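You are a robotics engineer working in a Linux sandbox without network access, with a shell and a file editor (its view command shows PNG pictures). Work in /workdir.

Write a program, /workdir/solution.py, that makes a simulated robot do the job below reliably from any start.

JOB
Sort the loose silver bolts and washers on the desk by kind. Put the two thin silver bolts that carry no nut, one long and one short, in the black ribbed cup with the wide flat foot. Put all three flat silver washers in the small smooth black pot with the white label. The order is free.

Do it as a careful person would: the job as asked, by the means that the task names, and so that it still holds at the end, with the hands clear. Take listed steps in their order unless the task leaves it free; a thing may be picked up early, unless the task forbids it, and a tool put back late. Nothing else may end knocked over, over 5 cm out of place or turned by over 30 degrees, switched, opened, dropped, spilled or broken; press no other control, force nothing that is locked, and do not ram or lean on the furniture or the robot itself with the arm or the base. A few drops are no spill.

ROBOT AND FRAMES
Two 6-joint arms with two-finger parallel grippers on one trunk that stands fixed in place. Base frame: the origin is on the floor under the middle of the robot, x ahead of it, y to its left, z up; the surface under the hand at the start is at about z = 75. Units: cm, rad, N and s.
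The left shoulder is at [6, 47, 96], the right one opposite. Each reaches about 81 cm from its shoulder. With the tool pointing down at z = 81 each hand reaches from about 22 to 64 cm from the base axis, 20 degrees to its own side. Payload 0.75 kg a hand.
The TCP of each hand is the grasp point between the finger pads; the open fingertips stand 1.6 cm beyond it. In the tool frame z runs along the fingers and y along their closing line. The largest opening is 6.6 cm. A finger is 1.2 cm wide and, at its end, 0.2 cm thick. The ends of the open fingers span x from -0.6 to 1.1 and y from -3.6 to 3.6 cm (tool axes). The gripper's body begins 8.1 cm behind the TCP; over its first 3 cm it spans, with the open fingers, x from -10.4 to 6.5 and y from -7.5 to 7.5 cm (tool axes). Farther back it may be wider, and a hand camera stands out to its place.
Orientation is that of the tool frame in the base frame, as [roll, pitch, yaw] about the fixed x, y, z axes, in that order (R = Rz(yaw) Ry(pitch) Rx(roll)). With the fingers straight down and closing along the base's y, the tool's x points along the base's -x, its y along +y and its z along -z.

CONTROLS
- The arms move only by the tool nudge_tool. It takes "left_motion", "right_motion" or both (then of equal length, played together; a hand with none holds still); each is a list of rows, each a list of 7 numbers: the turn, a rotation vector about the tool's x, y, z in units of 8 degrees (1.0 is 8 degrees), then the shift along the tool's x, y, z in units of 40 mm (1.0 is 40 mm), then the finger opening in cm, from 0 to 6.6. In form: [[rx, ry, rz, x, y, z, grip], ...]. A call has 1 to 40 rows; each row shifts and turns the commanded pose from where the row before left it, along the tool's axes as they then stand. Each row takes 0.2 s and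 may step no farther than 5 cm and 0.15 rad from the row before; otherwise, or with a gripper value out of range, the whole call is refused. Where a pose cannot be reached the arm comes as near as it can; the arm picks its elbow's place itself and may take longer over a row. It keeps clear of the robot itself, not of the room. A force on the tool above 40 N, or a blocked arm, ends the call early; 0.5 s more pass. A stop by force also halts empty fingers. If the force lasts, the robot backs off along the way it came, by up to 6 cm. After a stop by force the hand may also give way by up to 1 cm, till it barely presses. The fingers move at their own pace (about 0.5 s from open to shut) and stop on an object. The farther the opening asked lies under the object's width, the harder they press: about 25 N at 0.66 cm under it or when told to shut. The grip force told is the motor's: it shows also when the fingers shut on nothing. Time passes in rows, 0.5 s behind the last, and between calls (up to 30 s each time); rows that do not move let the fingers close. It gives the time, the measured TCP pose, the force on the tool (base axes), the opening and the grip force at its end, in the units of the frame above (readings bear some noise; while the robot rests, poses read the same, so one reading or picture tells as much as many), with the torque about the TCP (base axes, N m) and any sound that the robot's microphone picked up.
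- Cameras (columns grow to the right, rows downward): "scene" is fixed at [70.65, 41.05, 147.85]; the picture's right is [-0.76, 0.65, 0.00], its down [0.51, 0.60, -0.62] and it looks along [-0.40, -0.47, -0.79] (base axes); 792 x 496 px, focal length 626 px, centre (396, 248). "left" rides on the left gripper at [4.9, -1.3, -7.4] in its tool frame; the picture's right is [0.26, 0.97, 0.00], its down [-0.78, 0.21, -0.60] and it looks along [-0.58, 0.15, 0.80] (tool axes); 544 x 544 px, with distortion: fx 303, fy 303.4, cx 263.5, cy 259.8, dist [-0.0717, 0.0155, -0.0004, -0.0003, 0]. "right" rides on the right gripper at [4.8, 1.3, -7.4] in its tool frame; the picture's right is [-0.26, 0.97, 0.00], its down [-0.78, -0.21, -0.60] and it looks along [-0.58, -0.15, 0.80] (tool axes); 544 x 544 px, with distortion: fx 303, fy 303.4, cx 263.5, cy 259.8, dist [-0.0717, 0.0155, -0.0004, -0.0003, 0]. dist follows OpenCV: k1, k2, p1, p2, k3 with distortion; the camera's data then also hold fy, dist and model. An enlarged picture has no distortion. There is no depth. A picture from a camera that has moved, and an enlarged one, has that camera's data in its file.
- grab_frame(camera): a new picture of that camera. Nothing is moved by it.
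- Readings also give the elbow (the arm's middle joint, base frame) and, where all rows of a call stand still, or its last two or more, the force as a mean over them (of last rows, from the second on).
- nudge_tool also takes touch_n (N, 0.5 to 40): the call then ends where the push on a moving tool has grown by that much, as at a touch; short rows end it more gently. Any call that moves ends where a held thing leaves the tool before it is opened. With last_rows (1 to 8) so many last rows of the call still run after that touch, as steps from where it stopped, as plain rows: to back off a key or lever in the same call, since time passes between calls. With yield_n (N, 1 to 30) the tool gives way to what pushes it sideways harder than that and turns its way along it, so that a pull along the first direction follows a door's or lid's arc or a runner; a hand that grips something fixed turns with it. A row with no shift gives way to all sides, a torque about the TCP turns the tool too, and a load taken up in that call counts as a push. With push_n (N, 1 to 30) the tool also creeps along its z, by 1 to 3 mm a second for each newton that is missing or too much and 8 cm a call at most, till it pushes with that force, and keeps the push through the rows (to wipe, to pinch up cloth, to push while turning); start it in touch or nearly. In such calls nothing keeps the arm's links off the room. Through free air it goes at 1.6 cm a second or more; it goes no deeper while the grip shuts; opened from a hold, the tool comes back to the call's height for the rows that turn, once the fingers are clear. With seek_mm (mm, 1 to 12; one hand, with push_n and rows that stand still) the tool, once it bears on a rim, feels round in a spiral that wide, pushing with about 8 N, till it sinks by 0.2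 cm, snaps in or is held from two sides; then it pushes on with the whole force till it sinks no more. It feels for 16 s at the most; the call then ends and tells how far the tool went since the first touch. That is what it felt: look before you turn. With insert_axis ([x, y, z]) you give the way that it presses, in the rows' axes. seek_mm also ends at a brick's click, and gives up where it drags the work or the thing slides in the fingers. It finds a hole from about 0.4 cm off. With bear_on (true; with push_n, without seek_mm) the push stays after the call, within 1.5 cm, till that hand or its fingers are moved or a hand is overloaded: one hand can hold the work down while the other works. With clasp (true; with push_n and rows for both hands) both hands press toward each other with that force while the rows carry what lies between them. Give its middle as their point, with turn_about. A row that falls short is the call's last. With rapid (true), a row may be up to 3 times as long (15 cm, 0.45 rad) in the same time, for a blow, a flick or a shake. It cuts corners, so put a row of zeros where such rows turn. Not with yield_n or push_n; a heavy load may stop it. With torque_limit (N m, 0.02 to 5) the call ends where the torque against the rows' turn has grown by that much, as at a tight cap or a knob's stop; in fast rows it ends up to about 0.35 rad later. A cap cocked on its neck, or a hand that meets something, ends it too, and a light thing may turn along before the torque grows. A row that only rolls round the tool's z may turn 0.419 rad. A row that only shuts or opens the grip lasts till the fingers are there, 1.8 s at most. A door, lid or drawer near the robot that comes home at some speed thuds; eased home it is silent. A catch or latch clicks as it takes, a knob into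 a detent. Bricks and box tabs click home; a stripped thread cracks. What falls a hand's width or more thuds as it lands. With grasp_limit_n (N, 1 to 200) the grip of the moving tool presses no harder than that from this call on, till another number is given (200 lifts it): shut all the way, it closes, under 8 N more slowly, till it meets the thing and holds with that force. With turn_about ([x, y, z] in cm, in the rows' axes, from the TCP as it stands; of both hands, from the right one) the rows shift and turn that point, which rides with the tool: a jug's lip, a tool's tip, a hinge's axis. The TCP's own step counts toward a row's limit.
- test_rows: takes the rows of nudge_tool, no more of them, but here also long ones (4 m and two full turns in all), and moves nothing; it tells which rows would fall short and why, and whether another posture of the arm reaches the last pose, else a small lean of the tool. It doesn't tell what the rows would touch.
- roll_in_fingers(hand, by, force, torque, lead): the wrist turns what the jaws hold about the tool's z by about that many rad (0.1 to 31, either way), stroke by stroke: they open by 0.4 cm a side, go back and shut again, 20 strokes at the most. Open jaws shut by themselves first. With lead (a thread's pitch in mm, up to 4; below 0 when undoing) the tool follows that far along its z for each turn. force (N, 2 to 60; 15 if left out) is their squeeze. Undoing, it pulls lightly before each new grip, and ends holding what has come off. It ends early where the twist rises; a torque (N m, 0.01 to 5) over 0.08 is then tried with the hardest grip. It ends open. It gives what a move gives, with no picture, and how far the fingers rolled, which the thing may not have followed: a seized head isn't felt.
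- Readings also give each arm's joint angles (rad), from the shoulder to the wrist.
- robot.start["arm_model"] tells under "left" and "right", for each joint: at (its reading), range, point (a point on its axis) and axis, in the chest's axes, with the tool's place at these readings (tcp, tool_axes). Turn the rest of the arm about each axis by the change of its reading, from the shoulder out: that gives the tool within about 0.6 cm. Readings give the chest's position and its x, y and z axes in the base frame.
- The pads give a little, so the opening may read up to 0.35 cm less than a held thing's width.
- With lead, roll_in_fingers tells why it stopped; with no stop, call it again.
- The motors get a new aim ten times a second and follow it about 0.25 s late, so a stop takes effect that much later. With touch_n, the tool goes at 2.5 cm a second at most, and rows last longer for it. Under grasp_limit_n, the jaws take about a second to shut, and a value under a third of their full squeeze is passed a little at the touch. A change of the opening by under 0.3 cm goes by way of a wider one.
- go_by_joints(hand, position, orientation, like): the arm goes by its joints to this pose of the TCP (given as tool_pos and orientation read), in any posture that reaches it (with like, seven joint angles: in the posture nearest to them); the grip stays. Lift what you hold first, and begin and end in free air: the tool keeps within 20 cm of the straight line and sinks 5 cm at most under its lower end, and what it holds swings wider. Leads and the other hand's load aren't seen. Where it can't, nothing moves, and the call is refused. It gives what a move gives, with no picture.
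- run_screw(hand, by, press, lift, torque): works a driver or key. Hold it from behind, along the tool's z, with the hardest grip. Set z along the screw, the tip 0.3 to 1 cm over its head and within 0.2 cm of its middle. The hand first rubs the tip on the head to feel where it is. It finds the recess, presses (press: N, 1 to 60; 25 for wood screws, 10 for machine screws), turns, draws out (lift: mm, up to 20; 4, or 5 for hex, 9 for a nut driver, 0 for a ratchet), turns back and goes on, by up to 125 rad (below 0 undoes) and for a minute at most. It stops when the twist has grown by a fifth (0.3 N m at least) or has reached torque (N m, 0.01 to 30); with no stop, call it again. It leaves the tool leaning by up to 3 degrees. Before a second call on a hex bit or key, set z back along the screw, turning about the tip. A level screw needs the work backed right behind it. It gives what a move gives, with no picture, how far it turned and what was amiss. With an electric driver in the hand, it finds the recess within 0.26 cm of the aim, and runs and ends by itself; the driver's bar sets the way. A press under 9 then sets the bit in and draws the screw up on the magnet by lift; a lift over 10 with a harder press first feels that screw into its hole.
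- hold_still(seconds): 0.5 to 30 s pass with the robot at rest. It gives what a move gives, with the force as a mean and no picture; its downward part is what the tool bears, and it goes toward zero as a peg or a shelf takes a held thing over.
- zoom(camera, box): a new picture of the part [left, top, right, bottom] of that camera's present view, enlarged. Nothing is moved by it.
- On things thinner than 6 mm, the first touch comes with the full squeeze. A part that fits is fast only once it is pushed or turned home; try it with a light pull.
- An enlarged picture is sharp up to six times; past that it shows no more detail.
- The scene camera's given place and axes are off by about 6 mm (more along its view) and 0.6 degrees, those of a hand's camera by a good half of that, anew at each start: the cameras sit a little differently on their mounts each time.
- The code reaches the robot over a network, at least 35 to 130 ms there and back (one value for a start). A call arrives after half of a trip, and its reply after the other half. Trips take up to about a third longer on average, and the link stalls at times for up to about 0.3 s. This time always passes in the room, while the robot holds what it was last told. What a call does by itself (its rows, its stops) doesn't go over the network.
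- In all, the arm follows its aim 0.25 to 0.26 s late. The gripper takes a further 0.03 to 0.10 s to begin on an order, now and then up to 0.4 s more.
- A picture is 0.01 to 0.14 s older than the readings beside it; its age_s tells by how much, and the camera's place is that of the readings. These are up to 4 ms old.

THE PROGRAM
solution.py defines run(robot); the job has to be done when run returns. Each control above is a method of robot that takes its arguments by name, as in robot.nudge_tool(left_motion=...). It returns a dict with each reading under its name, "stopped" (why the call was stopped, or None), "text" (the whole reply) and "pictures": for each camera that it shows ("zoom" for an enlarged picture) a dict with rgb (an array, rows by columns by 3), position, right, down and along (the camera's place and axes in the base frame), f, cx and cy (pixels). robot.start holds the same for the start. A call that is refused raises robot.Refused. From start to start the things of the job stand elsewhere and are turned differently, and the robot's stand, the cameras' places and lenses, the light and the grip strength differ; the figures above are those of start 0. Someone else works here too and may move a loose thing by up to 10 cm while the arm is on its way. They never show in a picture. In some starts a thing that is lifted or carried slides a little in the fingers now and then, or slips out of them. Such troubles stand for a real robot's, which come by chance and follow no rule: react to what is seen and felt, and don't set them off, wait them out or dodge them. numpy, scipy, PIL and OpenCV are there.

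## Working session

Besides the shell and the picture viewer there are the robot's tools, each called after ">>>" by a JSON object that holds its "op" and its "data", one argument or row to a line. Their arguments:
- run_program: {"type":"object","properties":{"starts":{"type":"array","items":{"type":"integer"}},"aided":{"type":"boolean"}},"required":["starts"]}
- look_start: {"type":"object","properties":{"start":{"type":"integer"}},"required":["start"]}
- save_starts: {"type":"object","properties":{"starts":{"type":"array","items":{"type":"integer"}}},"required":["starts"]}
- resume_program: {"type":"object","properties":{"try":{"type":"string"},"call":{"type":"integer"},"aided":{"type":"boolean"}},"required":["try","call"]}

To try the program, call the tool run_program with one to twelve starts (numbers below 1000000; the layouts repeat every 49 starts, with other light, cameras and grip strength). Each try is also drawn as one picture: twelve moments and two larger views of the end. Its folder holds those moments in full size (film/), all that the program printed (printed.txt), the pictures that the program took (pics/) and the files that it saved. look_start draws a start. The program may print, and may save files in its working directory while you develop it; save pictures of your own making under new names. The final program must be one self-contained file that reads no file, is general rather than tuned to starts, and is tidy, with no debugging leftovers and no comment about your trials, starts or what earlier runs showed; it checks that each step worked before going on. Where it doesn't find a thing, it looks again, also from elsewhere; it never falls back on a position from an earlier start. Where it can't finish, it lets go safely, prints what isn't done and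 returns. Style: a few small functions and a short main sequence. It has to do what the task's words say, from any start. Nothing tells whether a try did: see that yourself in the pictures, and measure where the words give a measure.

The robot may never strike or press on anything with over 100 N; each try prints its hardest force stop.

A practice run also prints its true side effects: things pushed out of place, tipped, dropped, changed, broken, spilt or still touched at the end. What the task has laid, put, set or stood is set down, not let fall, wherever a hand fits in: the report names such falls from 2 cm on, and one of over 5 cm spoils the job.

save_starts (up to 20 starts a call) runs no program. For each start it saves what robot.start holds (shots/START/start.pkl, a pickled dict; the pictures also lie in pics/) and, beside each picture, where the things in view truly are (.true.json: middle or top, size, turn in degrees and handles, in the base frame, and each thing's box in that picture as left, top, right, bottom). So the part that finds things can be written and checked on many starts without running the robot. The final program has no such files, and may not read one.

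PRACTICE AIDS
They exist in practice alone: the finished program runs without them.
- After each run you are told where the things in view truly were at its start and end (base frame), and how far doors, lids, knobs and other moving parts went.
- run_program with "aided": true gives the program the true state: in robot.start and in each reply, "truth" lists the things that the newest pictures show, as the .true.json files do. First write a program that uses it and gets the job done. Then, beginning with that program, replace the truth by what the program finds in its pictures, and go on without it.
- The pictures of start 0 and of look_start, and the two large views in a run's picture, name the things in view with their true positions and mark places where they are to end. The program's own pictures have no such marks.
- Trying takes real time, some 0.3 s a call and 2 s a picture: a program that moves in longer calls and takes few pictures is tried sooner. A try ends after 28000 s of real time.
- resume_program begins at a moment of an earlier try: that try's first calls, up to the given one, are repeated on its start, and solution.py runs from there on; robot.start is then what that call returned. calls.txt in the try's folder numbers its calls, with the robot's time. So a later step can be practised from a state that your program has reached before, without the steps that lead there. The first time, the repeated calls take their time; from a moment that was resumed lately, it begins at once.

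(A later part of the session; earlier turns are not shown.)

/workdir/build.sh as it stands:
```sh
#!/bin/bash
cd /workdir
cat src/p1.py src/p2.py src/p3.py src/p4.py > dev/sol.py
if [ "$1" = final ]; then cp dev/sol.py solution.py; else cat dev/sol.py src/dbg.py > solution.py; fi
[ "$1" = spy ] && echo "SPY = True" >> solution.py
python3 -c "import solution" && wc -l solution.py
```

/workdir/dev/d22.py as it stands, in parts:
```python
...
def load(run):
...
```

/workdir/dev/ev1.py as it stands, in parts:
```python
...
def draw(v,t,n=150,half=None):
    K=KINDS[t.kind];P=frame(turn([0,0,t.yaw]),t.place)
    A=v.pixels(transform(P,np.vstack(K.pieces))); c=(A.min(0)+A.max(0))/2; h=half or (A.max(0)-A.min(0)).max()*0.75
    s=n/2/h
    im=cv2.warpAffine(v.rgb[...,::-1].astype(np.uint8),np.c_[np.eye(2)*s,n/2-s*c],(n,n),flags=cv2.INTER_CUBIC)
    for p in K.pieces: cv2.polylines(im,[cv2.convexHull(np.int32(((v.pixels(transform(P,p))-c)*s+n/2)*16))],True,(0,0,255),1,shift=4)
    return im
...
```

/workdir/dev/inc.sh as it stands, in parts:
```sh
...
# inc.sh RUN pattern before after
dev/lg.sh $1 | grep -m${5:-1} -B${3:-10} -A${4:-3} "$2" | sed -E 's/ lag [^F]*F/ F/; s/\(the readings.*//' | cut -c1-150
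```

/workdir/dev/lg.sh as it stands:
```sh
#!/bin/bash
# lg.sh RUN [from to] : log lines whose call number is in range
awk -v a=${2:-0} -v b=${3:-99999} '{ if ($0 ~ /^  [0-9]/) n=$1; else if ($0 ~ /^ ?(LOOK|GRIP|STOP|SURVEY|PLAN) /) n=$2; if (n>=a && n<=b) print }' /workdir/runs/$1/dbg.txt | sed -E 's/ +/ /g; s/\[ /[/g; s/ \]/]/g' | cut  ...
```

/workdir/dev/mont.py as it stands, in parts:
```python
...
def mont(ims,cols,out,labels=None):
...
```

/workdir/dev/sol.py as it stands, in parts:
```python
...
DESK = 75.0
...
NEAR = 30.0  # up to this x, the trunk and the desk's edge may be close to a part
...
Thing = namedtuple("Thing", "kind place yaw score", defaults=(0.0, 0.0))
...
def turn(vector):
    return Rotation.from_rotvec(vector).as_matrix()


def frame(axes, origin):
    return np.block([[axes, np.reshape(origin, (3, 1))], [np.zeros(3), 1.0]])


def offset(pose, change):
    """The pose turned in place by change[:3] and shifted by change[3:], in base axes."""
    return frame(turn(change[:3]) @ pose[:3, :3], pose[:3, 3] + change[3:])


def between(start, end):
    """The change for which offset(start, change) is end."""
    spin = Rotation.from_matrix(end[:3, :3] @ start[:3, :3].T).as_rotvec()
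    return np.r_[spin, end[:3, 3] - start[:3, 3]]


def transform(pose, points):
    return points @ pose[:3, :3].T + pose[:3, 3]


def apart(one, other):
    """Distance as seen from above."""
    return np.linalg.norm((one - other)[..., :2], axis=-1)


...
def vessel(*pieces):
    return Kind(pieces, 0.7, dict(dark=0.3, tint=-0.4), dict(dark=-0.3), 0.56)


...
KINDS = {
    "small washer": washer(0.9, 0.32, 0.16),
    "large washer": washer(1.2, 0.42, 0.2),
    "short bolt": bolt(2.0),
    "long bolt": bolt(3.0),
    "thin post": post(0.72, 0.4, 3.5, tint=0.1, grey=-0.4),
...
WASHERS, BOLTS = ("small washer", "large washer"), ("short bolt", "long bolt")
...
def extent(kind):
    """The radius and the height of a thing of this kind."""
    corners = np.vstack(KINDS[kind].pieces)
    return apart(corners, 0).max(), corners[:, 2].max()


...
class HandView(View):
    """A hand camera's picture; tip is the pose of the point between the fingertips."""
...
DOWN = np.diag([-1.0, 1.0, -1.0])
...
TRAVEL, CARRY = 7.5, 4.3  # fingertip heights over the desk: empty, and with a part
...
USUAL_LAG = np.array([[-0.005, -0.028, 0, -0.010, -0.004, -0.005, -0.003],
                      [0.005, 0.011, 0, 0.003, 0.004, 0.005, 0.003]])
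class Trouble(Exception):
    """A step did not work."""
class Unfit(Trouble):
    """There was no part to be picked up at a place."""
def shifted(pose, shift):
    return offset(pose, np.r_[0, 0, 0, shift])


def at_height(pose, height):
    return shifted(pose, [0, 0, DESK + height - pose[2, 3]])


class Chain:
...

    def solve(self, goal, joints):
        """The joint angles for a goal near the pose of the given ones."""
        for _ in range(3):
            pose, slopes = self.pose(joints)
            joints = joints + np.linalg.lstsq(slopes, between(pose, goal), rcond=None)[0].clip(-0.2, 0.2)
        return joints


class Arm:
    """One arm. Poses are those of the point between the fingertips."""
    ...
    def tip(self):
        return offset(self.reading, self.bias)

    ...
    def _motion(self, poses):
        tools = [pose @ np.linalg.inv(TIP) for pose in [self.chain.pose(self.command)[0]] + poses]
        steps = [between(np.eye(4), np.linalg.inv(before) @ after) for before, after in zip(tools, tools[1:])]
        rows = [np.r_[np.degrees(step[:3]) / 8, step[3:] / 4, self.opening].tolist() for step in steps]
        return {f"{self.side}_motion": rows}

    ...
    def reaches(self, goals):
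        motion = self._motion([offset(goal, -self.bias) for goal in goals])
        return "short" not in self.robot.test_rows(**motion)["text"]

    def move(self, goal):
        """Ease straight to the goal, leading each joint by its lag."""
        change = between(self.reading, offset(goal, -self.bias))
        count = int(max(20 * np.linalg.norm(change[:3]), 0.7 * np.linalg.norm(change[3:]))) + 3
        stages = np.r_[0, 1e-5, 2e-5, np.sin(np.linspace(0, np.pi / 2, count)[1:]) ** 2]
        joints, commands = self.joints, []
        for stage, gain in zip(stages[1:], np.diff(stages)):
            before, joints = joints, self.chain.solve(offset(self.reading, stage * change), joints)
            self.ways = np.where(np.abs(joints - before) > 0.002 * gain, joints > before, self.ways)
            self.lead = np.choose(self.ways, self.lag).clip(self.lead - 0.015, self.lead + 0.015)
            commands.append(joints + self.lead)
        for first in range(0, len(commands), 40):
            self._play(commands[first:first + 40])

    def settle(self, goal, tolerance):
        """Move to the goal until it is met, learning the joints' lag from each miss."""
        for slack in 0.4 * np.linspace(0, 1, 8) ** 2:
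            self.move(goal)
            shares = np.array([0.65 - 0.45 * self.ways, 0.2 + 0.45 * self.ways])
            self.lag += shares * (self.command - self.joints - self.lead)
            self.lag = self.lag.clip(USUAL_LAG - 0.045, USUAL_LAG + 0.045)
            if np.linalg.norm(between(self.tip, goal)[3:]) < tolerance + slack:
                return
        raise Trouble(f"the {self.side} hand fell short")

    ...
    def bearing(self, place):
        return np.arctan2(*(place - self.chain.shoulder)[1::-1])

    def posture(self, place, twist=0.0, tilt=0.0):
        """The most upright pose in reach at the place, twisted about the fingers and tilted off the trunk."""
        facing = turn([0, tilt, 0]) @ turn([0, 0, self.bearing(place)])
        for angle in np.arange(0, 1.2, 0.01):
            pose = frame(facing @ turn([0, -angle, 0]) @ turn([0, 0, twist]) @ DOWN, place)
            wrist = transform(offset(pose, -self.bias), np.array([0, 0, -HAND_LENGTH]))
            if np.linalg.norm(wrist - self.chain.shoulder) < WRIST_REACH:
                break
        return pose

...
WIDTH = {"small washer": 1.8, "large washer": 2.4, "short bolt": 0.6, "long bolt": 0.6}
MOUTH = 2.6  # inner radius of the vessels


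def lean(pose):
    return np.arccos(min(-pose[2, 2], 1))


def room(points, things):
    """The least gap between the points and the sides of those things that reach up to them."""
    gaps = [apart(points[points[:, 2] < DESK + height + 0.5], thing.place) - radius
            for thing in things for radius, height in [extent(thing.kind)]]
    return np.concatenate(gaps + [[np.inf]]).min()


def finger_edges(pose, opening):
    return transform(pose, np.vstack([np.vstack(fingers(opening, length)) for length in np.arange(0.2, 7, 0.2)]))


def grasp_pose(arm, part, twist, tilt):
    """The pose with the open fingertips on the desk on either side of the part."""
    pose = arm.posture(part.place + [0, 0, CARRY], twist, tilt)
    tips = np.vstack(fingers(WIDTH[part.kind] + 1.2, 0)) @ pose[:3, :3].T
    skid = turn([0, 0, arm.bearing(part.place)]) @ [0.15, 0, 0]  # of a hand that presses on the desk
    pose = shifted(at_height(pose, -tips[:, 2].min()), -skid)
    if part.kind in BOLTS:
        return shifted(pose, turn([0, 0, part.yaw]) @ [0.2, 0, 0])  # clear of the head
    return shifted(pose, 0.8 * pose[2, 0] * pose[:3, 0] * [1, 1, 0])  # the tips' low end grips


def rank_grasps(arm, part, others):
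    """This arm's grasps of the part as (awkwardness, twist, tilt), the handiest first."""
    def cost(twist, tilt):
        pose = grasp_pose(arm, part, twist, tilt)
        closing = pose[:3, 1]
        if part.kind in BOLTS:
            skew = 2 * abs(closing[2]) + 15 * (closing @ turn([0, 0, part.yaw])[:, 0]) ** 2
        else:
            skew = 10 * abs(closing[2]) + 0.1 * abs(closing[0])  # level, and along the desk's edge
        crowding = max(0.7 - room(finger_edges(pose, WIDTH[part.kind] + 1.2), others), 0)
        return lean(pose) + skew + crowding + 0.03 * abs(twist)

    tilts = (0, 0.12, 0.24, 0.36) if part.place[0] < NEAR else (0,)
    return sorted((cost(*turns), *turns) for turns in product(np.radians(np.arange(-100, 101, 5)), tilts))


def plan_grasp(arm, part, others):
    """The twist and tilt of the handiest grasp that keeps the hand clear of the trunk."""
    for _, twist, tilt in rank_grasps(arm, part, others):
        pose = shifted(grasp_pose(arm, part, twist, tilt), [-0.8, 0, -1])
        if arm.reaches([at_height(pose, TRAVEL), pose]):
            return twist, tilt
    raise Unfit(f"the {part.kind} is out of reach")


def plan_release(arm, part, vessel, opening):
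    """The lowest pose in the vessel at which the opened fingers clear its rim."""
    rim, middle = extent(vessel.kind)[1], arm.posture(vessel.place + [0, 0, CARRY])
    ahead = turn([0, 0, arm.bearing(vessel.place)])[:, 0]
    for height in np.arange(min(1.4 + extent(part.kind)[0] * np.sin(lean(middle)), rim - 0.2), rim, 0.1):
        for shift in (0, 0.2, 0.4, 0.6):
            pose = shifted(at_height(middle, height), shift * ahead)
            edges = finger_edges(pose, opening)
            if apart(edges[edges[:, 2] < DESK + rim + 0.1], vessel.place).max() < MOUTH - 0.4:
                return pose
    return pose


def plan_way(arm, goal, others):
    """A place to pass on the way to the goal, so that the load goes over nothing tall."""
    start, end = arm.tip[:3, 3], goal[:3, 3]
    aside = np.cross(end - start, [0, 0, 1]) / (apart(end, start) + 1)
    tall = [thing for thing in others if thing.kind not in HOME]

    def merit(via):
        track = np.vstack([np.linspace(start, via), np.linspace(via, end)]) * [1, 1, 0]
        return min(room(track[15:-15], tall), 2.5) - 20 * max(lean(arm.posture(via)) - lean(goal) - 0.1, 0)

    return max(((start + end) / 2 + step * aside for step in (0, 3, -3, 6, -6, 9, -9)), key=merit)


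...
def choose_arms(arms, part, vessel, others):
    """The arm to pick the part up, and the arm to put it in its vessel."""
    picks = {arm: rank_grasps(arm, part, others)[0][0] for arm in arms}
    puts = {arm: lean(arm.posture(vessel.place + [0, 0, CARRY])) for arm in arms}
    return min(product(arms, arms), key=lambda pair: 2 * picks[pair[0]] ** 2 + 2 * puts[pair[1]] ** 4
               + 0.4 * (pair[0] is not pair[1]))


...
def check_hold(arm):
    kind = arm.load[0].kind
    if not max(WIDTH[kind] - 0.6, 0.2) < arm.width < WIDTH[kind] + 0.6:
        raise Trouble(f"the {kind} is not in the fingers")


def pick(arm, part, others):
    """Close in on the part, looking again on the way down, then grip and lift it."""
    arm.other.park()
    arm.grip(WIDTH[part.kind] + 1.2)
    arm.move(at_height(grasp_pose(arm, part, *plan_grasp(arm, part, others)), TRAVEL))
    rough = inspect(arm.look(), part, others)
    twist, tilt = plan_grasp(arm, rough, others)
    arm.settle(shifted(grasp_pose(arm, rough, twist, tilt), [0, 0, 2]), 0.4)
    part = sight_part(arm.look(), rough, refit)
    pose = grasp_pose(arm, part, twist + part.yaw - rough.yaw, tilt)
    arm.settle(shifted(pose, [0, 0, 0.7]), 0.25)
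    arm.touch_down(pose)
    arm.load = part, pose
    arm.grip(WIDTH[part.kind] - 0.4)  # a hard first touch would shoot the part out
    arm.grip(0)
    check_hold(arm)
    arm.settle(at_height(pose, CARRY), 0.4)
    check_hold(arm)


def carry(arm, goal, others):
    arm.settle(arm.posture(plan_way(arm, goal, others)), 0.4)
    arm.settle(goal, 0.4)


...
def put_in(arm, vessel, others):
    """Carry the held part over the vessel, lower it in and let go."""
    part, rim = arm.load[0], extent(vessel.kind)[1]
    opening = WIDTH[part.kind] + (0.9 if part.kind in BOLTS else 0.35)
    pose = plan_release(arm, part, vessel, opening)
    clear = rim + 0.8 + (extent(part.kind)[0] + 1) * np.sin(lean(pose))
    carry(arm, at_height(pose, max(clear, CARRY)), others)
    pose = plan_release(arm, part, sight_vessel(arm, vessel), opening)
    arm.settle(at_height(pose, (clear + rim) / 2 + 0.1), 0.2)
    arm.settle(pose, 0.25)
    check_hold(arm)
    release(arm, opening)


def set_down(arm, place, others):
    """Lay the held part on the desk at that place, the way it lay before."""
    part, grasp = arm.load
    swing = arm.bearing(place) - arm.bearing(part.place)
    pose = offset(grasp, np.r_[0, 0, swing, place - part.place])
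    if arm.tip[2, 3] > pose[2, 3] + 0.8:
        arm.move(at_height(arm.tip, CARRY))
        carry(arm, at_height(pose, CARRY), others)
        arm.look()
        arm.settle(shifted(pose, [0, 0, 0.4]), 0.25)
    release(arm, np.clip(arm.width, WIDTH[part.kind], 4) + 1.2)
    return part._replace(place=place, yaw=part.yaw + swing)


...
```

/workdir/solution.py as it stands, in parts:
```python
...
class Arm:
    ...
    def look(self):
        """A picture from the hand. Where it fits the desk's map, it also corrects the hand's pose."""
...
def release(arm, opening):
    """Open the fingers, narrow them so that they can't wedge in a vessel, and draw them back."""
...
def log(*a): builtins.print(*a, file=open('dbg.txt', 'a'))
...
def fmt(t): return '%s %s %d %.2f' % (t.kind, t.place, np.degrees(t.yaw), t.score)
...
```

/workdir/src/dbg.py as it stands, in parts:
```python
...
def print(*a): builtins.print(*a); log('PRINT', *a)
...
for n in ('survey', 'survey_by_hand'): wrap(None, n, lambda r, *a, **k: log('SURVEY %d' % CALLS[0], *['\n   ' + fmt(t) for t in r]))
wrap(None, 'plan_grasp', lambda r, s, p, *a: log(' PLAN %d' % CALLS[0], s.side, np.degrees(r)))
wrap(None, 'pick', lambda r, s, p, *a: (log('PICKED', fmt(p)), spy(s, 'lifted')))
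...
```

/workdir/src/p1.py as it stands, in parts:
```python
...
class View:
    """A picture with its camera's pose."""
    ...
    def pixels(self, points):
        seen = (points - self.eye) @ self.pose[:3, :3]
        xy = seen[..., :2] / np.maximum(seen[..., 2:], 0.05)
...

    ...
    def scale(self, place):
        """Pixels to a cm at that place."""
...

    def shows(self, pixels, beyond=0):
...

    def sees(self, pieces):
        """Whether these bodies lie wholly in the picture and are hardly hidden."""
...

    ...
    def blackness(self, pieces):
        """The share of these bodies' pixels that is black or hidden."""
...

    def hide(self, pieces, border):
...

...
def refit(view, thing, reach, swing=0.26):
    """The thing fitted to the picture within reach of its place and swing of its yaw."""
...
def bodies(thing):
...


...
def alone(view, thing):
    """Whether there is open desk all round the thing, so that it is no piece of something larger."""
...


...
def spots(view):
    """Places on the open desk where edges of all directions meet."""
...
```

```bash
cd /workdir && cp -r src src_030 && python3 - <<'E'
def sub(f,a,b):
    s=open(f).read(); assert s.count(a)==1,(f,a); open(f,'w').write(s.replace(a,b))
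P3,P4='src/p3.py','src/p4.py'
sub(P3,'''    def solve(self, goal, joints):
        """The joint angles for a goal near the pose of the given ones."""
        for _ in range(3):''','''    def solve(self, goal, joints, steps=3):
        """The joint angles for the goal, found in small steps from the given ones."""
        for _ in range(steps):''')
sub(P3,'''        motion = self._motion([offset(goal, -self.bias) for goal in goals])
        return "short" not in self.robot.test_rows(**motion)["text"]
''','''        """Whether the arm gets through these poses with its wrist still bent; a straight wrist flips over."""
        goals = [offset(goal, -self.bias) for goal in goals]
        wrist = self.chain.solve(goals[-1], self.joints, 30)[5]
        return wrist > 0.25 and "short" not in self.robot.test_rows(**self._motion(goals))["text"]
''')
sub(P3,'''    def posture(self, place, twist=0.0, tilt=0.0):
        """The most upright pose in reach at the place, twisted about the fingers and tilted off the trunk."""
        facing = turn([0, tilt, 0]) @ turn([0, 0, self.bearing(place)])
        for angle in np.arange(0, 1.2, 0.01):
            pose = frame(facing @ turn([0, -angle, 0]) @ turn([0, 0, twist]) @ DOWN, place)
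''','''    def posture(self, place, twist=0.0, tilt=0.0, pitch=0.0):
        """The pose at the place that leans no more than the arm's reach asks for.

        It is twisted about the fingers, tilted off the trunk and pitched about the closing line.
        """
        facing = turn([0, tilt, 0]) @ turn([0, 0, self.bearing(place)])
        hand = turn([0, 0, twist]) @ turn([0, -pitch, 0]) @ DOWN
        for angle in np.arange(0, 1.2, 0.01):
            pose = frame(facing @ turn([0, -angle, 0]) @ hand, place)
''')
sub(P4,'''def grasp_pose(arm, part, twist, tilt):''','''def grasp_pose(arm, part, turns):''')
sub(P4,'''[0, 0, CARRY], twist, tilt)''','''[0, 0, CARRY], *turns)''')
s=open(P4).read()
a=s.index('def rank_grasps'); b=s.index('def plan_release')
s=s[:a]+'''def rank_grasps(arm, part, others):
    """This arm's grasps of the part as (awkwardness, the turns of its posture), the handiest first."""
    def cost(turns):
        pose = grasp_pose(arm, part, turns)
        closing = pose[:3, 1]
        if part.kind in BOLTS:
            skew = 2 * abs(closing[2]) + 15 * (closing @ turn([0, 0, part.yaw])[:, 0]) ** 2
        else:
            skew = 10 * abs(closing[2]) + 0.1 * abs(closing[0])  # level, and along the desk's edge
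        gap = room(np.vstack([finger_edges(pose, WIDTH[part.kind] + 1.2), transform(pose, PALM)]), others)
        return lean(pose) + skew + max(0.7 - gap, 0) + 3 * max(0.3 - gap, 0) + 0.03 * abs(turns[0])

    slants = [(0, 0)]
    if part.place[0] < NEAR:
        slants += [(tilt, 0) for tilt in (0.12, 0.24, 0.36)]
    if room(part.place + [[0, 0, 2]], others) < 4:
        slants += [(0, pitch) for pitch in (-0.36, -0.24, -0.12, 0.12, 0.24, 0.36, 0.48, 0.6)]
    grasps = [(twist, *slant) for twist, slant in product(np.radians(np.arange(-100, 101, 5)), slants)]
    return sorted((cost(turns), turns) for turns in grasps)


def plan_grasp(arm, part, others):
    """The turns of the handiest grasp that the arm can take without meeting the trunk."""
    for _, turns in rank_grasps(arm, part, others):
        pose = shifted(grasp_pose(arm, part, turns), [-0.8, 0, -1])
        if arm.reaches([at_height(pose, TRAVEL), pose]):
            return turns
    raise Unfit(f"the {part.kind} is out of reach")


'''+s[b:]
s=s.replace('''MOUTH = 2.6  # inner radius of the vessels
''','''MOUTH = 2.6  # inner radius of the vessels
PALM = np.array(list(product(np.linspace(-10.8, 6.2, 10), np.linspace(-7.5, 7.5, 9), [-9.7])))  # the gripper's body
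''')
open(P4,'w').write(s)
E
./build.sh; cat > dev/fz.py <<'E'
from ev1 import *
import sol
class R:
    start=pickle.load(open('shots/0/start.pkl','rb'))
    def test_rows(**k): return {'text':''}
arms=[Arm(R,s,None) for s in ('left','right')]
def work(a):
    vk,vp,pk,d=a; out='%s %s %s %.1f: '%(vk,vp,pk,d)
    for ang in range(0,360,45):
        v=Thing(vk,np.array([*vp,DESK])); u=np.radians(ang)
        part=Thing(pk,v.place+d*np.array([np.cos(u),np.sin(u),0]),u+float(sys.argv[2]))
        first,last=choose_arms(arms,part,v,[v])
        try: t=plan_grasp(first,part,[v])
        except Unfit: out+='| %d none '%ang; continue
        p=grasp_pose(first,part,t)
        out+='| %d %s%s l%d z%d g%.1f '%(ang,first.side[0],'' if first is last else '*',np.degrees(lean(p)),np.degrees(abs(p[2,1])),room(finger_edges(p,WIDTH[pk]+1.2),[v]))
    return out
if __name__=='__main__':
    from multiprocessing import Pool
    t=time.time()
    if sys.argv[1]=='w': J=[('pot',vp,'small washer',d) for vp in ((47,-17),(54.5,-8),(59,-2)) for d in (3.1,3.5,4.4)]
    else: J=[('cup',vp,'short bolt',d) for vp in ((49,16),(54,9),(58,4)) for d in (4.4,5.2)]
    for o in Pool(2).map(work,J,1): print(o)
    print(time.time()-t)
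E
OMP_NUM_THREADS=1 python3 dev/fz.py w 0
```

```text
1104 solution.py
pot (47, -17) small washer 3.1: | 0 r l6 z0 g-0.0 | 45 r l5 z0 g-0.1 | 90 r l6 z0 g-0.0 | 135 r l6 z0 g0.1 | 180 r l20 z0 g0.1 | 225 r l20 z0 g0.2 | 270 r l20 z0 g0.1 | 315 r l6 z0 g0.1 
pot (47, -17) small washer 3.5: | 0 r l6 z0 g0.3 | 45 r l4 z0 g0.2 | 90 r l6 z0 g0.3 | 135 r l6 z0 g0.4 | 180 r l20 z0 g0.4 | 225 r l20 z0 g0.5 | 270 r l20 z0 g0.5 | 315 r l6 z0 g0.4 
pot (47, -17) small washer 4.4: | 0 r l0 z0 g0.7 | 45 r l0 z0 g0.7 | 90 r l0 z0 g0.7 | 135 r l0 z0 g0.7 | 180 r l6 z0 g0.6 | 225 r l6 z0 g0.7 | 270 r l6 z0 g0.6 | 315 r l0 z0 g0.7 
pot (54.5, -8) small washer 3.1: | 0 r l34 z0 g-1.0 | 45 r l27 z0 g-0.9 | 90 l* l53 z14 g0.2 | 135 l* l41 z0 g0.1 | 180 r l20 z0 g0.1 | 225 r l20 z0 g0.2 | 270 r l20 z0 g0.1 | 315 r l23 z18 g-0.1 
pot (54.5, -8) small washer 3.5: | 0 r l34 z0 g-0.9 | 45 r l27 z0 g-0.9 | 90 l* l50 z10 g0.3 | 135 l* l39 z0 g0.4 | 180 r l20 z0 g0.5 | 225 r l20 z0 g0.5 | 270 r l20 z0 g0.4 | 315 r l23 z19 g0.2 
pot (54.5, -8) small washer 4.4: | 0 r l26 z19 g0.0 | 45 r l29 z0 g-0.7 | 90 l* l41 z1 g0.4 | 135 l* l36 z0 g1.2 | 180 r l13 z0 g1.0 | 225 r l6 z0 g0.7 | 270 r l14 z0 g0.8 | 315 r l35 z1 g0.0 
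pot (59, -2) small washer 3.1: | 0 r l53 z10 g-1.9 | 45 r l47 z0 g-1.2 | 90 l* l52 z15 g0.1 | 135 l* l37 z0 g0.1 | 180 r l40 z4 g0.1 | 225 r l28 z0 g0.1 | 270 r l43 z8 g0.0 | 315 l* l47 z0 g-1.1 
pot (59, -2) small washer 3.5: | 0 l* l47 z0 g-2.2 | 45 r l47 z0 g-1.2 | 90 l* l49 z11 g0.3 | 135 l* l35 z0 g0.4 | 180 r l37 z2 g0.3 | 225 r l27 z0 g0.5 | 270 r l42 z7 g0.3 | 315 l* l47 z0 g-1.0 
pot (59, -2) small washer 4.4: | 0 r l55 z47 g0.1 | 45 l* l54 z8 g-0.5 | 90 l* l39 z1 g0.3 | 135 l* l32 z0 g1.2 | 180 r l34 z0 g0.9 | 225 r l25 z0 g1.2 | 270 r l35 z0 g0.7 | 315 r l47 z8 g-0.4 
232.2473611831665
```

```bash
cd /workdir && dev/lg.sh 021_start204 | grep -B6 -A4 "^ *38 " | sed -E 's/ lag [^F]*F/ F/' | cut -c1-150; OMP_NUM_THREADS=1 python3 dev/fz.py b 0;  OMP_NUM_THREADS=1 python3 dev/fz.py b 1.57
```

```text
 34 r goal [43.97 -22.85 79.3] lean 0 err [-0.09 -0.09 -0.05] [-0.5 0.3 -0.1] F [0.5, -0.9, -9.2] w 1.68
PICKED small washer [44.16 -22.97 75.] 0 0.82
STOP 35 stopped in row 13 (right hand): the held thing left the tool; the commanded pose is now the measured one
PRINT Looking again: the right arm stopped in row 13 (right hand): the held thing left the tool; the commanded pose is now the measured one
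 36 r goal [46.29 -14.83 79.3] lean 0 err [0.27 0.1 1.32] [1. -1.3 -0.] F [1.5, 0.1, -8.8] w 0.0
 37 r goal [45.26 -18.79 79.96] lean 0 err [0.42 0.05 1.43] [1.5 -1.5 -0.5] F [16.6, 13.1, -5.1] w 0.0
 38 r goal [45.26 -18.79 79.96] lean 0 err [0.21 -0.09 1.21] [0.9 -1.2 -0.1] F [-10.0, -6.9, 2.7] w 0.0
 39 r goal [45.26 -18.79 79.96] lean 0 err [0.01 0.01 0.39] [0.5 -0.4 -0.1] F [-12.5, -10.0, 2.7] w 0.0
 40 r goal [43.97 -22.85 79.3] lean 0 err [0.14 0.3 0.42] [0.6 -0.6 -0.2] F [15.5, 11.0, -5.2] w 0.0
 41 r goal [43.97 -22.85 79.3] lean 0 err [-0.15 -0.15 -0.03] [-0.2 0.4 -0.2] F [-6.7, -2.8, 2.8] w 0.0
 LOOK 42 right q 0.80 A 263 0.8 0.8 bias [-3.87 -0.16 5.43] [-0.1 -1.59 -0.21] tip [43.83 -22.92 79.69]
cup (49, 16) short bolt 4.4: | 0 l l13 z11 g0.3 | 45 l l13 z0 g0.6 | 90 l l20 z0 g0.7 | 135 l l20 z0 g0.8 | 180 l l20 z0 g0.8 | 225 l l13 z0 g0.7 | 270 l l11 z6 g0.5 | 315 l l5 z4 g-0.1 
cup (49, 16) short bolt 5.2: | 0 l l4 z2 g0.6 | 45 l l0 z0 g0.8 | 90 l l6 z0 g0.8 | 135 l l6 z0 g0.9 | 180 l l6 z0 g0.9 | 225 l l0 z0 g0.9 | 270 l l1 z0 g0.8 | 315 l l5 z2 g0.5 
cup (54, 9) short bolt 4.4: | 0 l l30 z28 g-0.1 | 45 l l21 z18 g0.5 | 90 l l20 z0 g0.7 | 135 l l20 z0 g0.8 | 180 l l20 z0 g0.8 | 225 r* l37 z0 g0.9 | 270 r* l51 z12 g0.9 | 315 r* l59 z48 g0.6 
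cup (54, 9) short bolt 5.2: | 0 l l27 z23 g0.3 | 45 l l16 z16 g0.7 | 90 l l8 z1 g0.9 | 135 l l6 z0 g0.9 | 180 l l6 z0 g0.9 | 225 l l13 z13 g0.9 | 270 r* l49 z11 g1.7 | 315 r* l59 z48 g1.4 
cup (58, 4) short bolt 4.4: | 0 r* l66 z52 g-0.4 | 45 l l37 z34 g0.5 | 90 l l37 z3 g0.8 | 135 l l19 z0 g0.8 | 180 l l29 z1 g0.8 | 225 r* l34 z0 g0.9 | 270 r* l46 z16 g0.8 | 315 r* l56 z47 g0.6 
cup (58, 4) short bolt 5.2: | 0 l l53 z45 g0.3 | 45 l l33 z31 g0.7 | 90 l l36 z2 g1.6 | 135 l l17 z0 g1.4 | 180 l l27 z0 g1.6 | 225 r* l32 z0 g1.7 | 270 r* l49 z13 g1.6 | 315 r* l57 z47 g1.4 
131.169424533844
cup (49, 16) short bolt 4.4: | 0 l l13 z0 g-1.2 | 45 l l5 z0 g-1.1 | 90 l l6 z0 g-1.0 | 135 r* l74 z52 g0.3 | 180 r* l57 z43 g0.2 | 225 r* l48 z42 g0.3 | 270 r* l59 z48 g0.4 | 315 r* l49 z18 g-0.3 
cup (49, 16) short bolt 5.2: | 0 l l6 z0 g-0.5 | 45 l l5 z0 g-0.4 | 90 l l6 z0 g-0.3 | 135 l l20 z0 g-0.2 | 180 r* l57 z12 g0.7 | 225 r* l44 z39 g1.1 | 270 r* l50 z33 g0.8 | 315 r* l48 z13 g0.4 
cup (54, 9) short bolt 4.4: | 0 r* l67 z52 g-0.5 | 45 l l20 z0 g-1.0 | 90 l l15 z15 g-0.3 | 135 l l34 z12 g-0.4 | 180 r* l49 z40 g0.2 | 225 r* l38 z34 g0.2 | 270 r* l48 z41 g0.2 | 315 r* l48 z13 g-0.5 
cup (54, 9) short bolt 5.2: | 0 r* l67 z52 g0.2 | 45 l l20 z0 g-0.3 | 90 l l13 z13 g0.3 | 135 l l34 z10 g0.3 | 180 l l16 z13 g0.4 | 225 r* l36 z32 g1.0 | 270 r* l47 z16 g0.7 | 315 r* l47 z9 g0.2 
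cup (58, 4) short bolt 4.4: | 0 l l52 z43 g-0.9 | 45 l l33 z8 g-0.8 | 90 l l28 z26 g0.1 | 135 l l19 z19 g-0.0 | 180 l l25 z23 g0.0 | 225 r* l36 z33 g0.2 | 270 r* l45 z38 g0.1 | 315 r* l47 z9 g-0.7 
cup (58, 4) short bolt 5.2: | 0 l l55 z46 g-0.1 | 45 l l35 z0 g-0.3 | 90 l l23 z17 g0.6 | 135 l l17 z16 g0.7 | 180 l l21 z18 g0.7 | 225 r* l32 z30 g0.9 | 270 r* l39 z17 g0.7 | 315 r* l47 z9 g-0.0 
156.06788802146912
```

```bash
cd /workdir && python3 - <<'E'
def sub(f,a,b):
    s=open(f).read(); assert s.count(a)==1,(f,a); open(f,'w').write(s.replace(a,b))
def span(f,a,b,new):
    s=open(f).read(); i=s.index(a); j=s.index(b,i); open(f,'w').write(s[:i]+new+s[j:])
P3,P4='src/p3.py','src/p4.py'
span(P3,'    def posture(','            wrist = transform(offset','''    def posture(self, place, twist=0.0, tilt=(0, 0, 0)):
        """The most upright pose in reach at the place, twisted about the fingers and tilted about a level axis."""
        facing = turn(tilt) @ turn([0, 0, self.bearing(place)])
        for angle in np.arange(0, 1.2, 0.01):
            pose = frame(facing @ turn([0, -angle, 0]) @ turn([0, 0, twist]) @ DOWN, place)
''')
span(P3,'        for slack in','        raise Trouble(f"the {self.side} hand fell short")','''        for attempt in range(8):
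            self.move(goal)
            miss = np.linalg.norm(between(self.tip, goal)[3:])
            if attempt > 1 and miss > 0.9:
                break  # something is in the way
            shares = np.array([0.65 - 0.45 * self.ways, 0.2 + 0.45 * self.ways])
            self.lag += shares * (self.command - self.joints - self.lead)
            self.lag = self.lag.clip(USUAL_LAG - 0.045, USUAL_LAG + 0.045)
            if miss < tolerance + 0.008 * attempt ** 2:
                return
''')
sub(P3,'''        joints, commands = self.joints, []
''','''        joints, astray = self.joints, np.abs(self.command - self.joints - self.lead).max()
        commands = list(np.linspace(self.command, joints + self.lead, 3 * int(astray / 0.07)))
''')
span(P4,'    gaps = [apart(points[','    return np.concatenate(gaps','''    gaps = [apart(points[points[:, 2] < DESK + piece[:, 2].max() + 0.3], thing.place) - apart(piece, 0).max()
            for thing in things for piece in KINDS[thing.kind].pieces]
''')
sub(P4,'''def grasp_pose(arm, part, turns):''','''def grasp_pose(arm, part, twist, tilt):''')
sub(P4,'''[0, 0, CARRY], *turns)''','''[0, 0, CARRY], twist, tilt)''')
span(P4,'def rank_grasps','def plan_release','''def tilts(part, others):
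    """Tilts of the hand worth trying: none, and those away from the trunk or a tall thing by the part."""
    ways = [part.place - thing.place for thing in others if room(part.place + [[0, 0, 2]], [thing]) < 3.5]
    if part.place[0] < NEAR:
        ways.append([1, 0, 0])
    axes = [np.cross([0, 0, 1], way) / np.linalg.norm(way) for way in ways]
    return [(0, 0, 0)] + [tuple(angle * axis) for axis, angle in product(axes, np.arange(0.12, 0.7, 0.12))]


def rank_grasps(arm, part, others):
    """This arm's grasps of the part as (awkwardness, twist, tilt), the handiest first."""
    def cost(twist, tilt):
        pose = grasp_pose(arm, part, twist, tilt)
        closing, palm = pose[:3, 1], transform(pose, PALM)
        if part.kind in BOLTS:
            skew = 2 * abs(closing[2]) + 15 * (closing @ turn([0, 0, part.yaw])[:, 0]) ** 2
        else:
            skew = 10 * abs(closing[2]) + 0.1 * abs(closing[0])  # level, and along the desk's edge
        hand = np.vstack([finger_edges(pose, WIDTH[part.kind] + 1.2), palm])
        gap = min(room(hand, others), palm[:, 2].min() - DESK - 1)
        return lean(pose) + skew + max(0.7 - gap, 0) + 3 * max(0.3 - gap, 0) + 0.03 * abs(twist)

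    twists = np.radians(np.arange(-100, 101, 5))
    return sorted((cost(*turns), *turns) for turns in product(twists, tilts(part, others)))


def plan_grasp(arm, part, others):
    """The twist and tilt of the handiest grasp that keeps the hand clear of the trunk."""
    for awkwardness, twist, tilt in rank_grasps(arm, part, others):
        pose = shifted(grasp_pose(arm, part, twist, tilt), [-0.8, 0, -1])
        if awkwardness < 4 and arm.reaches([at_height(pose, TRAVEL), pose]):
            return twist, tilt
    raise Unfit(f"the {part.kind} is out of reach")


''')
sub(P4,'''    arm.settle(shifted(grasp_pose(arm, rough, twist, tilt), [0, 0, 2]), 0.4)
''','''    pose = grasp_pose(arm, rough, twist, tilt)
    arm.move(at_height(pose, CARRY + 0.7))
    arm.settle(shifted(pose, [0, 0, 2]), 0.4)
''')
sub(P4,'''    arm.settle(at_height(pose, CARRY), 0.4)
    check_hold(arm)''','''    arm.settle(at_height(shifted(pose, -CARRY * pose[:3, 2]), CARRY), 0.4)
    check_hold(arm)''')
sub(P4,'''    return max(((start + end) / 2 + step * aside for''','''    middle = np.r_[(start + end)[:2] / 2, end[2]]
    return max((middle + step * aside for''')
sub(P4,'''    part, rim = arm.load[0], extent(vessel.kind)[1]
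''','''    (part, grasp), rim = arm.load, extent(vessel.kind)[1]
''')
sub(P4,'''* np.sin(lean(pose))
    carry(''','''* np.sin(max(lean(pose), lean(grasp)))
    carry(''')
sub(P4,'''    if arm.tip[2, 3] > pose[2, 3] + 0.8:
        arm.move(at_height(arm.tip, CARRY))
''','''    if arm.tip[2, 3] > pose[2, 3] + 0.8:
        while lean(pose) > 0.2 and not arm.reaches([pose]):
            pose = offset(pose, np.r_[0.2 * np.cross([0, 0, 1], pose[:3, 2]), 0, 0, 0.1])
        arm.move(at_height(arm.tip, CARRY))
''')
sub('src/dbg.py',"s.side, np.degrees(r)))","s.side, np.degrees(np.r_[r[0], r[1][:2]])))")
E
./build.sh; sed -i 's/for d in (3.1,3.5,4.4)/for d in (3.3,4.2)/; s/for d in (4.4,5.2)/for d in (4.5,)/' dev/fz.py; OMP_NUM_THREADS=1 python3 dev/fz.py w 0; OMP_NUM_THREADS=1 python3 dev/fz.py b 1.57;  OMP_NUM_THREADS=1 python3 dev/fz.py b 0.6; python3 - <<'E'
import sys; sys.path.insert(0,'dev')
from sol import *
pose=frame(turn([0.3,-0.5,0])@DOWN,[0,0,0])
print(lean(pose), lean(offset(pose, np.r_[0.2 * np.cross([0, 0, 1], pose[:3, 2]), 0, 0, 0.1])))
E
```

```text
1114 solution.py
0.5830951894845301 0.4729731258906459multiprocessing.pool.RemoteTraceback: 
"""
Traceback (most recent call last):
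  File "/workdir/dev/fz.py", line 15, in work
    p=grasp_pose(first,part,t)
TypeError: grasp_pose() missing 1 required positional argument: 'tilt'
"""

The above exception was the direct cause of the following exception:

Traceback (most recent call last):
  File "/workdir/dev/fz.py", line 23, in <module>
    for o in Pool(2).map(work,J,1): print(o)
             ~~~~~~~~~~~^^^^^^^^^^
TypeError: grasp_pose() missing 1 required positional argument: 'tilt'
multiprocessing.pool.RemoteTraceback: 
"""
Traceback (most recent call last):
  File "/workdir/dev/fz.py", line 15, in work
    p=grasp_pose(first,part,t)
TypeError: grasp_pose() missing 1 required positional argument: 'tilt'
"""

The above exception was the direct cause of the following exception:

Traceback (most recent call last):
  File "/workdir/dev/fz.py", line 23, in <module>
    for o in Pool(2).map(work,J,1): print(o)
             ~~~~~~~~~~~^^^^^^^^^^
TypeError: grasp_pose() missing 1 required positional argument: 'tilt'
multiprocessing.pool.RemoteTraceback: 
"""
Traceback (most recent call last):
  File "/workdir/dev/fz.py", line 15, in work
    p=grasp_pose(first,part,t)
TypeError: grasp_pose() missing 1 required positional argument: 'tilt'
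"""

The above exception was the direct cause of the following exception:

Traceback (most recent call last):
  File "/workdir/dev/fz.py", line 23, in <module>
    for o in Pool(2).map(work,J,1): print(o)
             ~~~~~~~~~~~^^^^^^^^^^
TypeError: grasp_pose() missing 1 required positional argument: 'tilt'
```

```bash
cd /workdir && sed -i 's/grasp_pose(first,part,t)/grasp_pose(first,part,*t)/' dev/fz.py; export OMP_NUM_THREADS=1; python3 dev/fz.py w 0 2>&1 | tail -8 && python3 dev/fz.py b 1.57 2>&1 | tail -4 &&  python3 dev/fz.py b 0.6 2>&1 | tail -4
```

```text
pot (47, -17) small washer 3.3: | 0 r l6 z0 g0.1 | 45 r l5 z0 g0.0 | 90 r l13 z0 g0.2 | 135 r l13 z0 g0.2 | 180 r l20 z1 g0.3 | 225 r l20 z0 g0.3 | 270 r l20 z0 g0.3 | 315 r l6 z0 g0.2 
pot (47, -17) small washer 4.2: | 0 r l0 z0 g0.6 | 45 r l0 z0 g0.5 | 90 r l6 z0 g0.9 | 135 r l0 z0 g0.7 | 180 r l13 z0 g0.8 | 225 r l13 z0 g0.9 | 270 r l13 z0 g0.7 | 315 r l0 z0 g0.6 
pot (54.5, -8) small washer 3.3: | 0 none | 45 none | 90 l* l51 z0 g-0.1 | 135 l* l40 z1 g0.3 | 180 r l20 z0 g0.3 | 225 r l20 z0 g0.3 | 270 r l20 z1 g0.3 | 315 none 
pot (54.5, -8) small washer 4.2: | 0 none | 45 none | 90 l* l49 z0 g0.7 | 135 l* l37 z0 g1.0 | 180 r l13 z0 g0.9 | 225 r l13 z0 g0.9 | 270 r l15 z0 g0.8 | 315 r l38 z1 g-0.1 
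pot (59, -2) small washer 3.3: | 0 none | 45 none | 90 l* l50 z0 g-0.2 | 135 l* l36 z0 g0.2 | 180 r l40 z2 g0.2 | 225 r l28 z0 g0.3 | 270 r l44 z0 g-0.1 | 315 none 
pot (59, -2) small washer 4.2: | 0 none | 45 none | 90 l* l48 z0 g0.6 | 135 l* l33 z0 g1.1 | 180 r l32 z0 g0.6 | 225 r l25 z0 g1.0 | 270 r l42 z0 g0.7 | 315 none 
104.20378708839417
cup (49, 16) short bolt 4.5: | 0 l l18 z7 g-0.2 | 45 l l20 z20 g0.5 | 90 l l20 z20 g0.6 | 135 l l20 z20 g0.7 | 180 l l20 z20 g0.7 | 225 l l20 z20 g0.5 | 270 l l25 z18 g0.4 | 315 none 
cup (54, 9) short bolt 4.5: | 0 none | 45 l l31 z21 g0.6 | 90 l l20 z20 g0.6 | 135 l l20 z20 g0.7 | 180 l l20 z20 g0.6 | 225 l l25 z20 g0.6 | 270 r* l41 z30 g0.7 | 315 none 
cup (58, 4) short bolt 4.5: | 0 none | 45 l l43 z20 g0.5 | 90 l l24 z18 g0.6 | 135 l l18 z18 g0.7 | 180 l l22 z19 g0.6 | 225 l l37 z20 g0.5 | 270 r* l38 z25 g0.7 | 315 none 
60.92045021057129
cup (49, 16) short bolt 4.5: | 0 l l4 z3 g0.1 | 45 l l20 z10 g0.6 | 90 l l20 z11 g0.7 | 135 l l20 z11 g0.7 | 180 l l20 z10 g0.8 | 225 l l20 z11 g0.8 | 270 l l20 z19 g0.6 | 315 l l4 z0 g0.0 
cup (54, 9) short bolt 4.5: | 0 l l29 z28 g0.1 | 45 l l37 z0 g0.8 | 90 l l20 z11 g0.7 | 135 l l20 z10 g0.8 | 180 l l20 z11 g0.7 | 225 l l19 z18 g0.6 | 270 r* l41 z37 g1.0 | 315 none 
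cup (58, 4) short bolt 4.5: | 0 none | 45 l l36 z28 g0.3 | 90 l l29 z7 g1.0 | 135 l l18 z9 g0.6 | 180 r* l40 z0 g1.0 | 225 r* l34 z20 g1.1 | 270 r* l38 z35 g0.8 | 315 none 
61.6717004776001
```

```bash
cd /workdir && cat > src/exp8.py <<'E'

# ---- experiment: lay every part next to its vessel first
_put_in = put_in; FORCED = [0]; RNG = np.random.default_rng()
def put_in(arm, vessel, others):
    FORCED[0] += 1
    part = arm.load[0]
    if FORCED[0] % 2 == 0 or FORCED[0] > 10: return _put_in(arm, vessel, others)
    for _ in range(8):
        u = arm.bearing(vessel.place) + np.pi + RNG.uniform(-1.5, 1.5)
        d = {'small washer': 3.5, 'large washer': 3.9, 'short bolt': 4.7, 'long bolt': 5.0}[part.kind]
        ghost = Thing(part.kind, vessel.place + d * np.array([np.cos(u), np.sin(u), 0]), RNG.uniform(0, 6.3))
        c, *turns = rank_grasps(arm, ghost, others + [vessel])[0]
        if c < 1.8 and room(ghost.place[None], others) > 2: break
    pose = grasp_pose(arm, ghost, *turns)
    log('FORCED', fmt(ghost), 'angle %d cost %.2f' % (np.degrees(u), c))
    arm.move(at_height(arm.tip, 5.2)); arm.settle(at_height(pose, 5.2), 0.4); arm.look(); arm.settle(at_height(pose, 4.6), 0.3)
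    arm.settle(shifted(pose, [0, 0, 1]), 0.3)
    release(arm, WIDTH[part.kind] + 1.0)
    raise Trouble('forced')
E
./build.sh; cat src/exp8.py >> solution.py
```

```text
1114 solution.py
```

>>> {"op": "run_program", "data": {
  "starts": [405],
  "aided": true
}}

```text
start 405: the program ran to its end; ended at 1178 s after 456 calls; force stops 0; side effects: none; picture: runs/031_start405/film.png
truly, at the start (base frame, cm): long six-millimetre bolt middle [36.9, 15.2, 75.4], turned -94.0 degrees; ribbed end cap middle [48.2, 16.9, 76.2], turned 10.0 degrees; short six-millimetre bolt middle [30.1, 1.5, 75.4], turned 116.0 degrees; eight-millimetre washer middle [31.3, -10.1, 75.1], turned -132.0 degrees; small black pot middle [50.6, -9.9, 76.7], turned 124.0 degrees; six-millimetre washer middle [28.5, -12.1, 75.1], turned 104.0 degrees; six-millimetre washer middle [38.3, -25.4, 75.1], turned 175.0 degrees; yellow bolt middle [51.5, -29.0, 76.8], turned -78.0 degrees; yellow nut middle [51.5, -29.0, 76.4], turned -78.0 degrees; vented controller lid middle [55.9, 27.8, 78.4], turned -61.0 degrees; big silver bolt middle [55.0, -35.0, 77.1], turned -78.0 degrees; black controller box middle [56.6, 28.1, 76.6], turned -69.0 degrees; big silver nut middle [55.0, -35.0, 76.5], turned -78.0 degrees; medium spanner middle [63.0, -22.0, 75.4], turned -28.0 degrees
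truly, at the end (base frame, cm): long six-millimetre bolt middle [42.4, 22.6, 75.8], turned -39.0 degrees; ribbed end cap middle [41.8, 22.0, 76.2], turned 2.0 degrees; eight-millimetre washer middle [50.5, -9.9, 75.8], turned -97.0 degrees; small black pot middle [50.6, -9.9, 76.7], turned 124.0 degrees
truly, parts that move: controller power button slides from 0 (shut) to 2 (open) mm: -0 at the start, -0 to -0 on the way, -0 at the end
Looking again: forced
Looking again: forced
Looking again: forced
Looking again: forced
Looking again: the short bolt is not where it was seen
Looking again: the short bolt is not where it was seen
Looking again: the short bolt is not where it was seen
Looking again: the short bolt is not where it was seen
Not done: 1 of the parts for the cup not seen going in
```

```bash
cd /workdir && dev/lg.sh 031_start405 | grep -E "FORCED|PRINT|SURVEY|PICKED|PUT|PLAN|SIGHT (sh|lo)|^ (short|long|cup)" | cut -c1-90 | tail -64 | paste - - 
```

```text
 short bolt [30.76 -0.21 75.] 122 0.62	 PLAN 118 right [-55. 0. 0.]
 PLAN 121 right [-55. 0. 0.]	PICKED small washer [29.05 -13.58 75.] 0 0.82
PUT pot [50.91 -11.26 75.] 0 0.82	 PLAN 148 left [5. 0. 0.]
 SIGHT long bolt [44.06 12.06 75.] -35 0.67 moved [-0.07 -0.03 0.]	 PLAN 151 left [5. 0. 0.]
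 SIGHT long bolt [44.02 12.08 75.] -35 0.65 moved [-0.04 0.02 0.]	PICKED long bolt [44.13 12.09 75.] -37 0.75
FORCED long bolt [43.5 24.61 75.] 207 0.00 angle 73 cost 0.93	PRINT Looking again: forced
SURVEY 181 	 cup [42.1 19.81 75.] 0 0.92 
 short bolt [30.76 -0.21 75.] 122 0.62	 PLAN 183 right [10. 4.96 -4.76]
 PLAN 186 right [10. 9.97 -9.47]	PICKED large washer [48.09 -14.19 75.] 0 0.78
PUT pot [50.91 -11.26 75.] 0 0.82	 PLAN 214 left [5. 0. 0.]
 SIGHT short bolt [30.61 -0.21 75.] 116 0.60 moved [-0.15 -0. 0.]	 PLAN 217 left [0. 0. 0.]
 SIGHT short bolt [30.61 -0.21 75.] 113 0.52 moved [0. -0. 0.]	PICKED short bolt [30.76 -0.21 75.] 122 0.62
FORCED short bolt [38.16 22.37 75.] 318 0.00 angle 146 cost 0.38	PRINT Looking again: forced
SURVEY 248 	 cup [42.17 19.61 75.] 0 0.90 
 short bolt [38.5 23.11 75.] 58 0.50	 PLAN 250 left [-90. -4.74 -4.98]
PRINT Looking again: the short bolt is not where it was seen	SURVEY 258 
 cup [42.17 19.61 75.] 0 0.90 	 short bolt [38.35 23.09 75.] 67 0.49
 PLAN 260 left [100. -4.63 -5.09]	PRINT Looking again: the short bolt is not where it was seen
SURVEY 268 	 cup [42.17 19.61 75.] 0 0.90 
 short bolt [38.5 23.11 75.] 58 0.49	SURVEY 313 
 cup [42.17 19.61 75.] 0 0.90 	 short bolt [42.91 24.76 75.] 34 0.51 
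 short bolt [46.72 -33.86 75.] -81 0.42	 PLAN 315 left [65. -6.81 0.98]
 SIGHT long bolt [43.17 24.56 75.] 208 0.64 moved [0.26 -0.21 0.]	 PLAN 318 left [60. -20.22 4.08]
 SIGHT long bolt [43.31 24.59 75.] 211 0.59 moved [0.15 0.03 0.]	PICKED short bolt [42.91 24.76 75.] 34 0.51
PUT cup [42.17 19.61 75.] 0 0.90	 PLAN 348 right [80. 0. 0.]
PRINT Looking again: the short bolt is not where it was seen	SURVEY 356 
 cup [42.17 19.61 75.] 0 0.89 	SURVEY 401 
 cup [42.17 19.61 75.] 0 0.89 	 short bolt [46.72 -33.91 75.] -81 0.41
 PLAN 403 right [80. 0. 0.]	PRINT Looking again: the short bolt is not where it was seen
SURVEY 411 	 cup [42.17 19.61 75.] 0 0.89 
SURVEY 456 	 cup [42.17 19.61 75.] 0 0.89 
 short bolt [46.78 -33.92 75.] -83 0.41	PRINT Not done: 1 of the parts for the cup not seen going in
```

```bash
cd /workdir && cat > dev/k31.py <<'E'
from d22 import *
L=pickle.load(open('runs/031_start405/log.pkl','rb'))
hv=lambda e: HandView(e['pic'],e['tip'],e['mount'],e['width']) if e.get('tag')=='look' else View(e['pic'])
ims=[];lab=[]
for kind,pl in (('short bolt',[38.2,22.4,75]),('long bolt',[43.2,24.56,75])):
  pl=np.array(pl)
  for e in L:
    if 244<e['n']<=313 and (e.get('tag')=='look' or e['box'] and e['n']>300):
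        v=hv(e)
        if v.shows(v.pixels(pl)) and v.scale(pl)>8:
            v.hide(bodies(Thing('cup',np.array([42.17,19.61,75]))),4)
            f=refit(v,Thing(kind,pl),1.5,np.pi)
            ims.append(draw(v,f,170,4*v.scale(f.place))); lab.append('%d %s %.2f s%d b%.1f a%d'%(e['n'],e['cam'][0],f.score,v.sees(bodies(f)),v.blackness(bodies(f)),alone(v,f)))
            print(lab[-1],f.place,int(np.degrees(f.yaw)),[round(float(apart(s,pl)),1) for s in spots(v) if apart(s,pl)<3])
mont(ims,7,'dev/a.png',lab)
E
OMP_NUM_THREADS=1 python3 dev/k31.py
```

```text
252 l 0.39 s0 b0.2 a1 [38.39 22.13 75.  ] -74 [0.7, 0.8]
262 l 0.51 s1 b0.1 a0 [38.53 22.71 75.  ] 162 [1.1]
273 l 0.52 s0 b0.2 a0 [38.86 22.73 75.  ] 4 [0.4]
275 l 0.15 s0 b0.5 a1 [37.62 21.68 75.  ] 117 []
279 l 0.43 s0 b0.3 a0 [38.47 22.37 75.  ] 159 [1.0]
281 l 0.46 s0 b0.2 a1 [38.7  22.61 75.  ] -25 [0.6]
310 s 0.49 s0 b0.3 a1 [38.65 22.74 75.  ] 43 [0.5]
252 l 0.72 s1 b0.1 a1 [43.22 24.65 75.  ] 29 [1.3, 1.4]
262 l 0.31 s0 b0.4 a0 [42.86 24.3  75.  ] 23 [1.2]
273 l 0.47 s1 b0.2 a1 [43.16 24.39 75.  ] 30 []
275 l 0.00 s0 b1.0 a1 [40.39 24.28 75.  ] -180 []
277 l 0.26 s0 b0.0 a0 [41.95 24.15 75.  ] 18 [0.6]
279 l 0.57 s1 b0.0 a0 [43.42 24.81 75.  ] 25 [0.9]
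281 l 0.56 s1 b0.0 a1 [43.31 24.88 75.  ] 31 [0.7]
310 s 0.12 s0 b0.9 a1 [44.17 21.67 75.  ] -180 []
312 s 0.12 s0 b0.9 a1 [44.25 21.68 75.  ] 177 []
```

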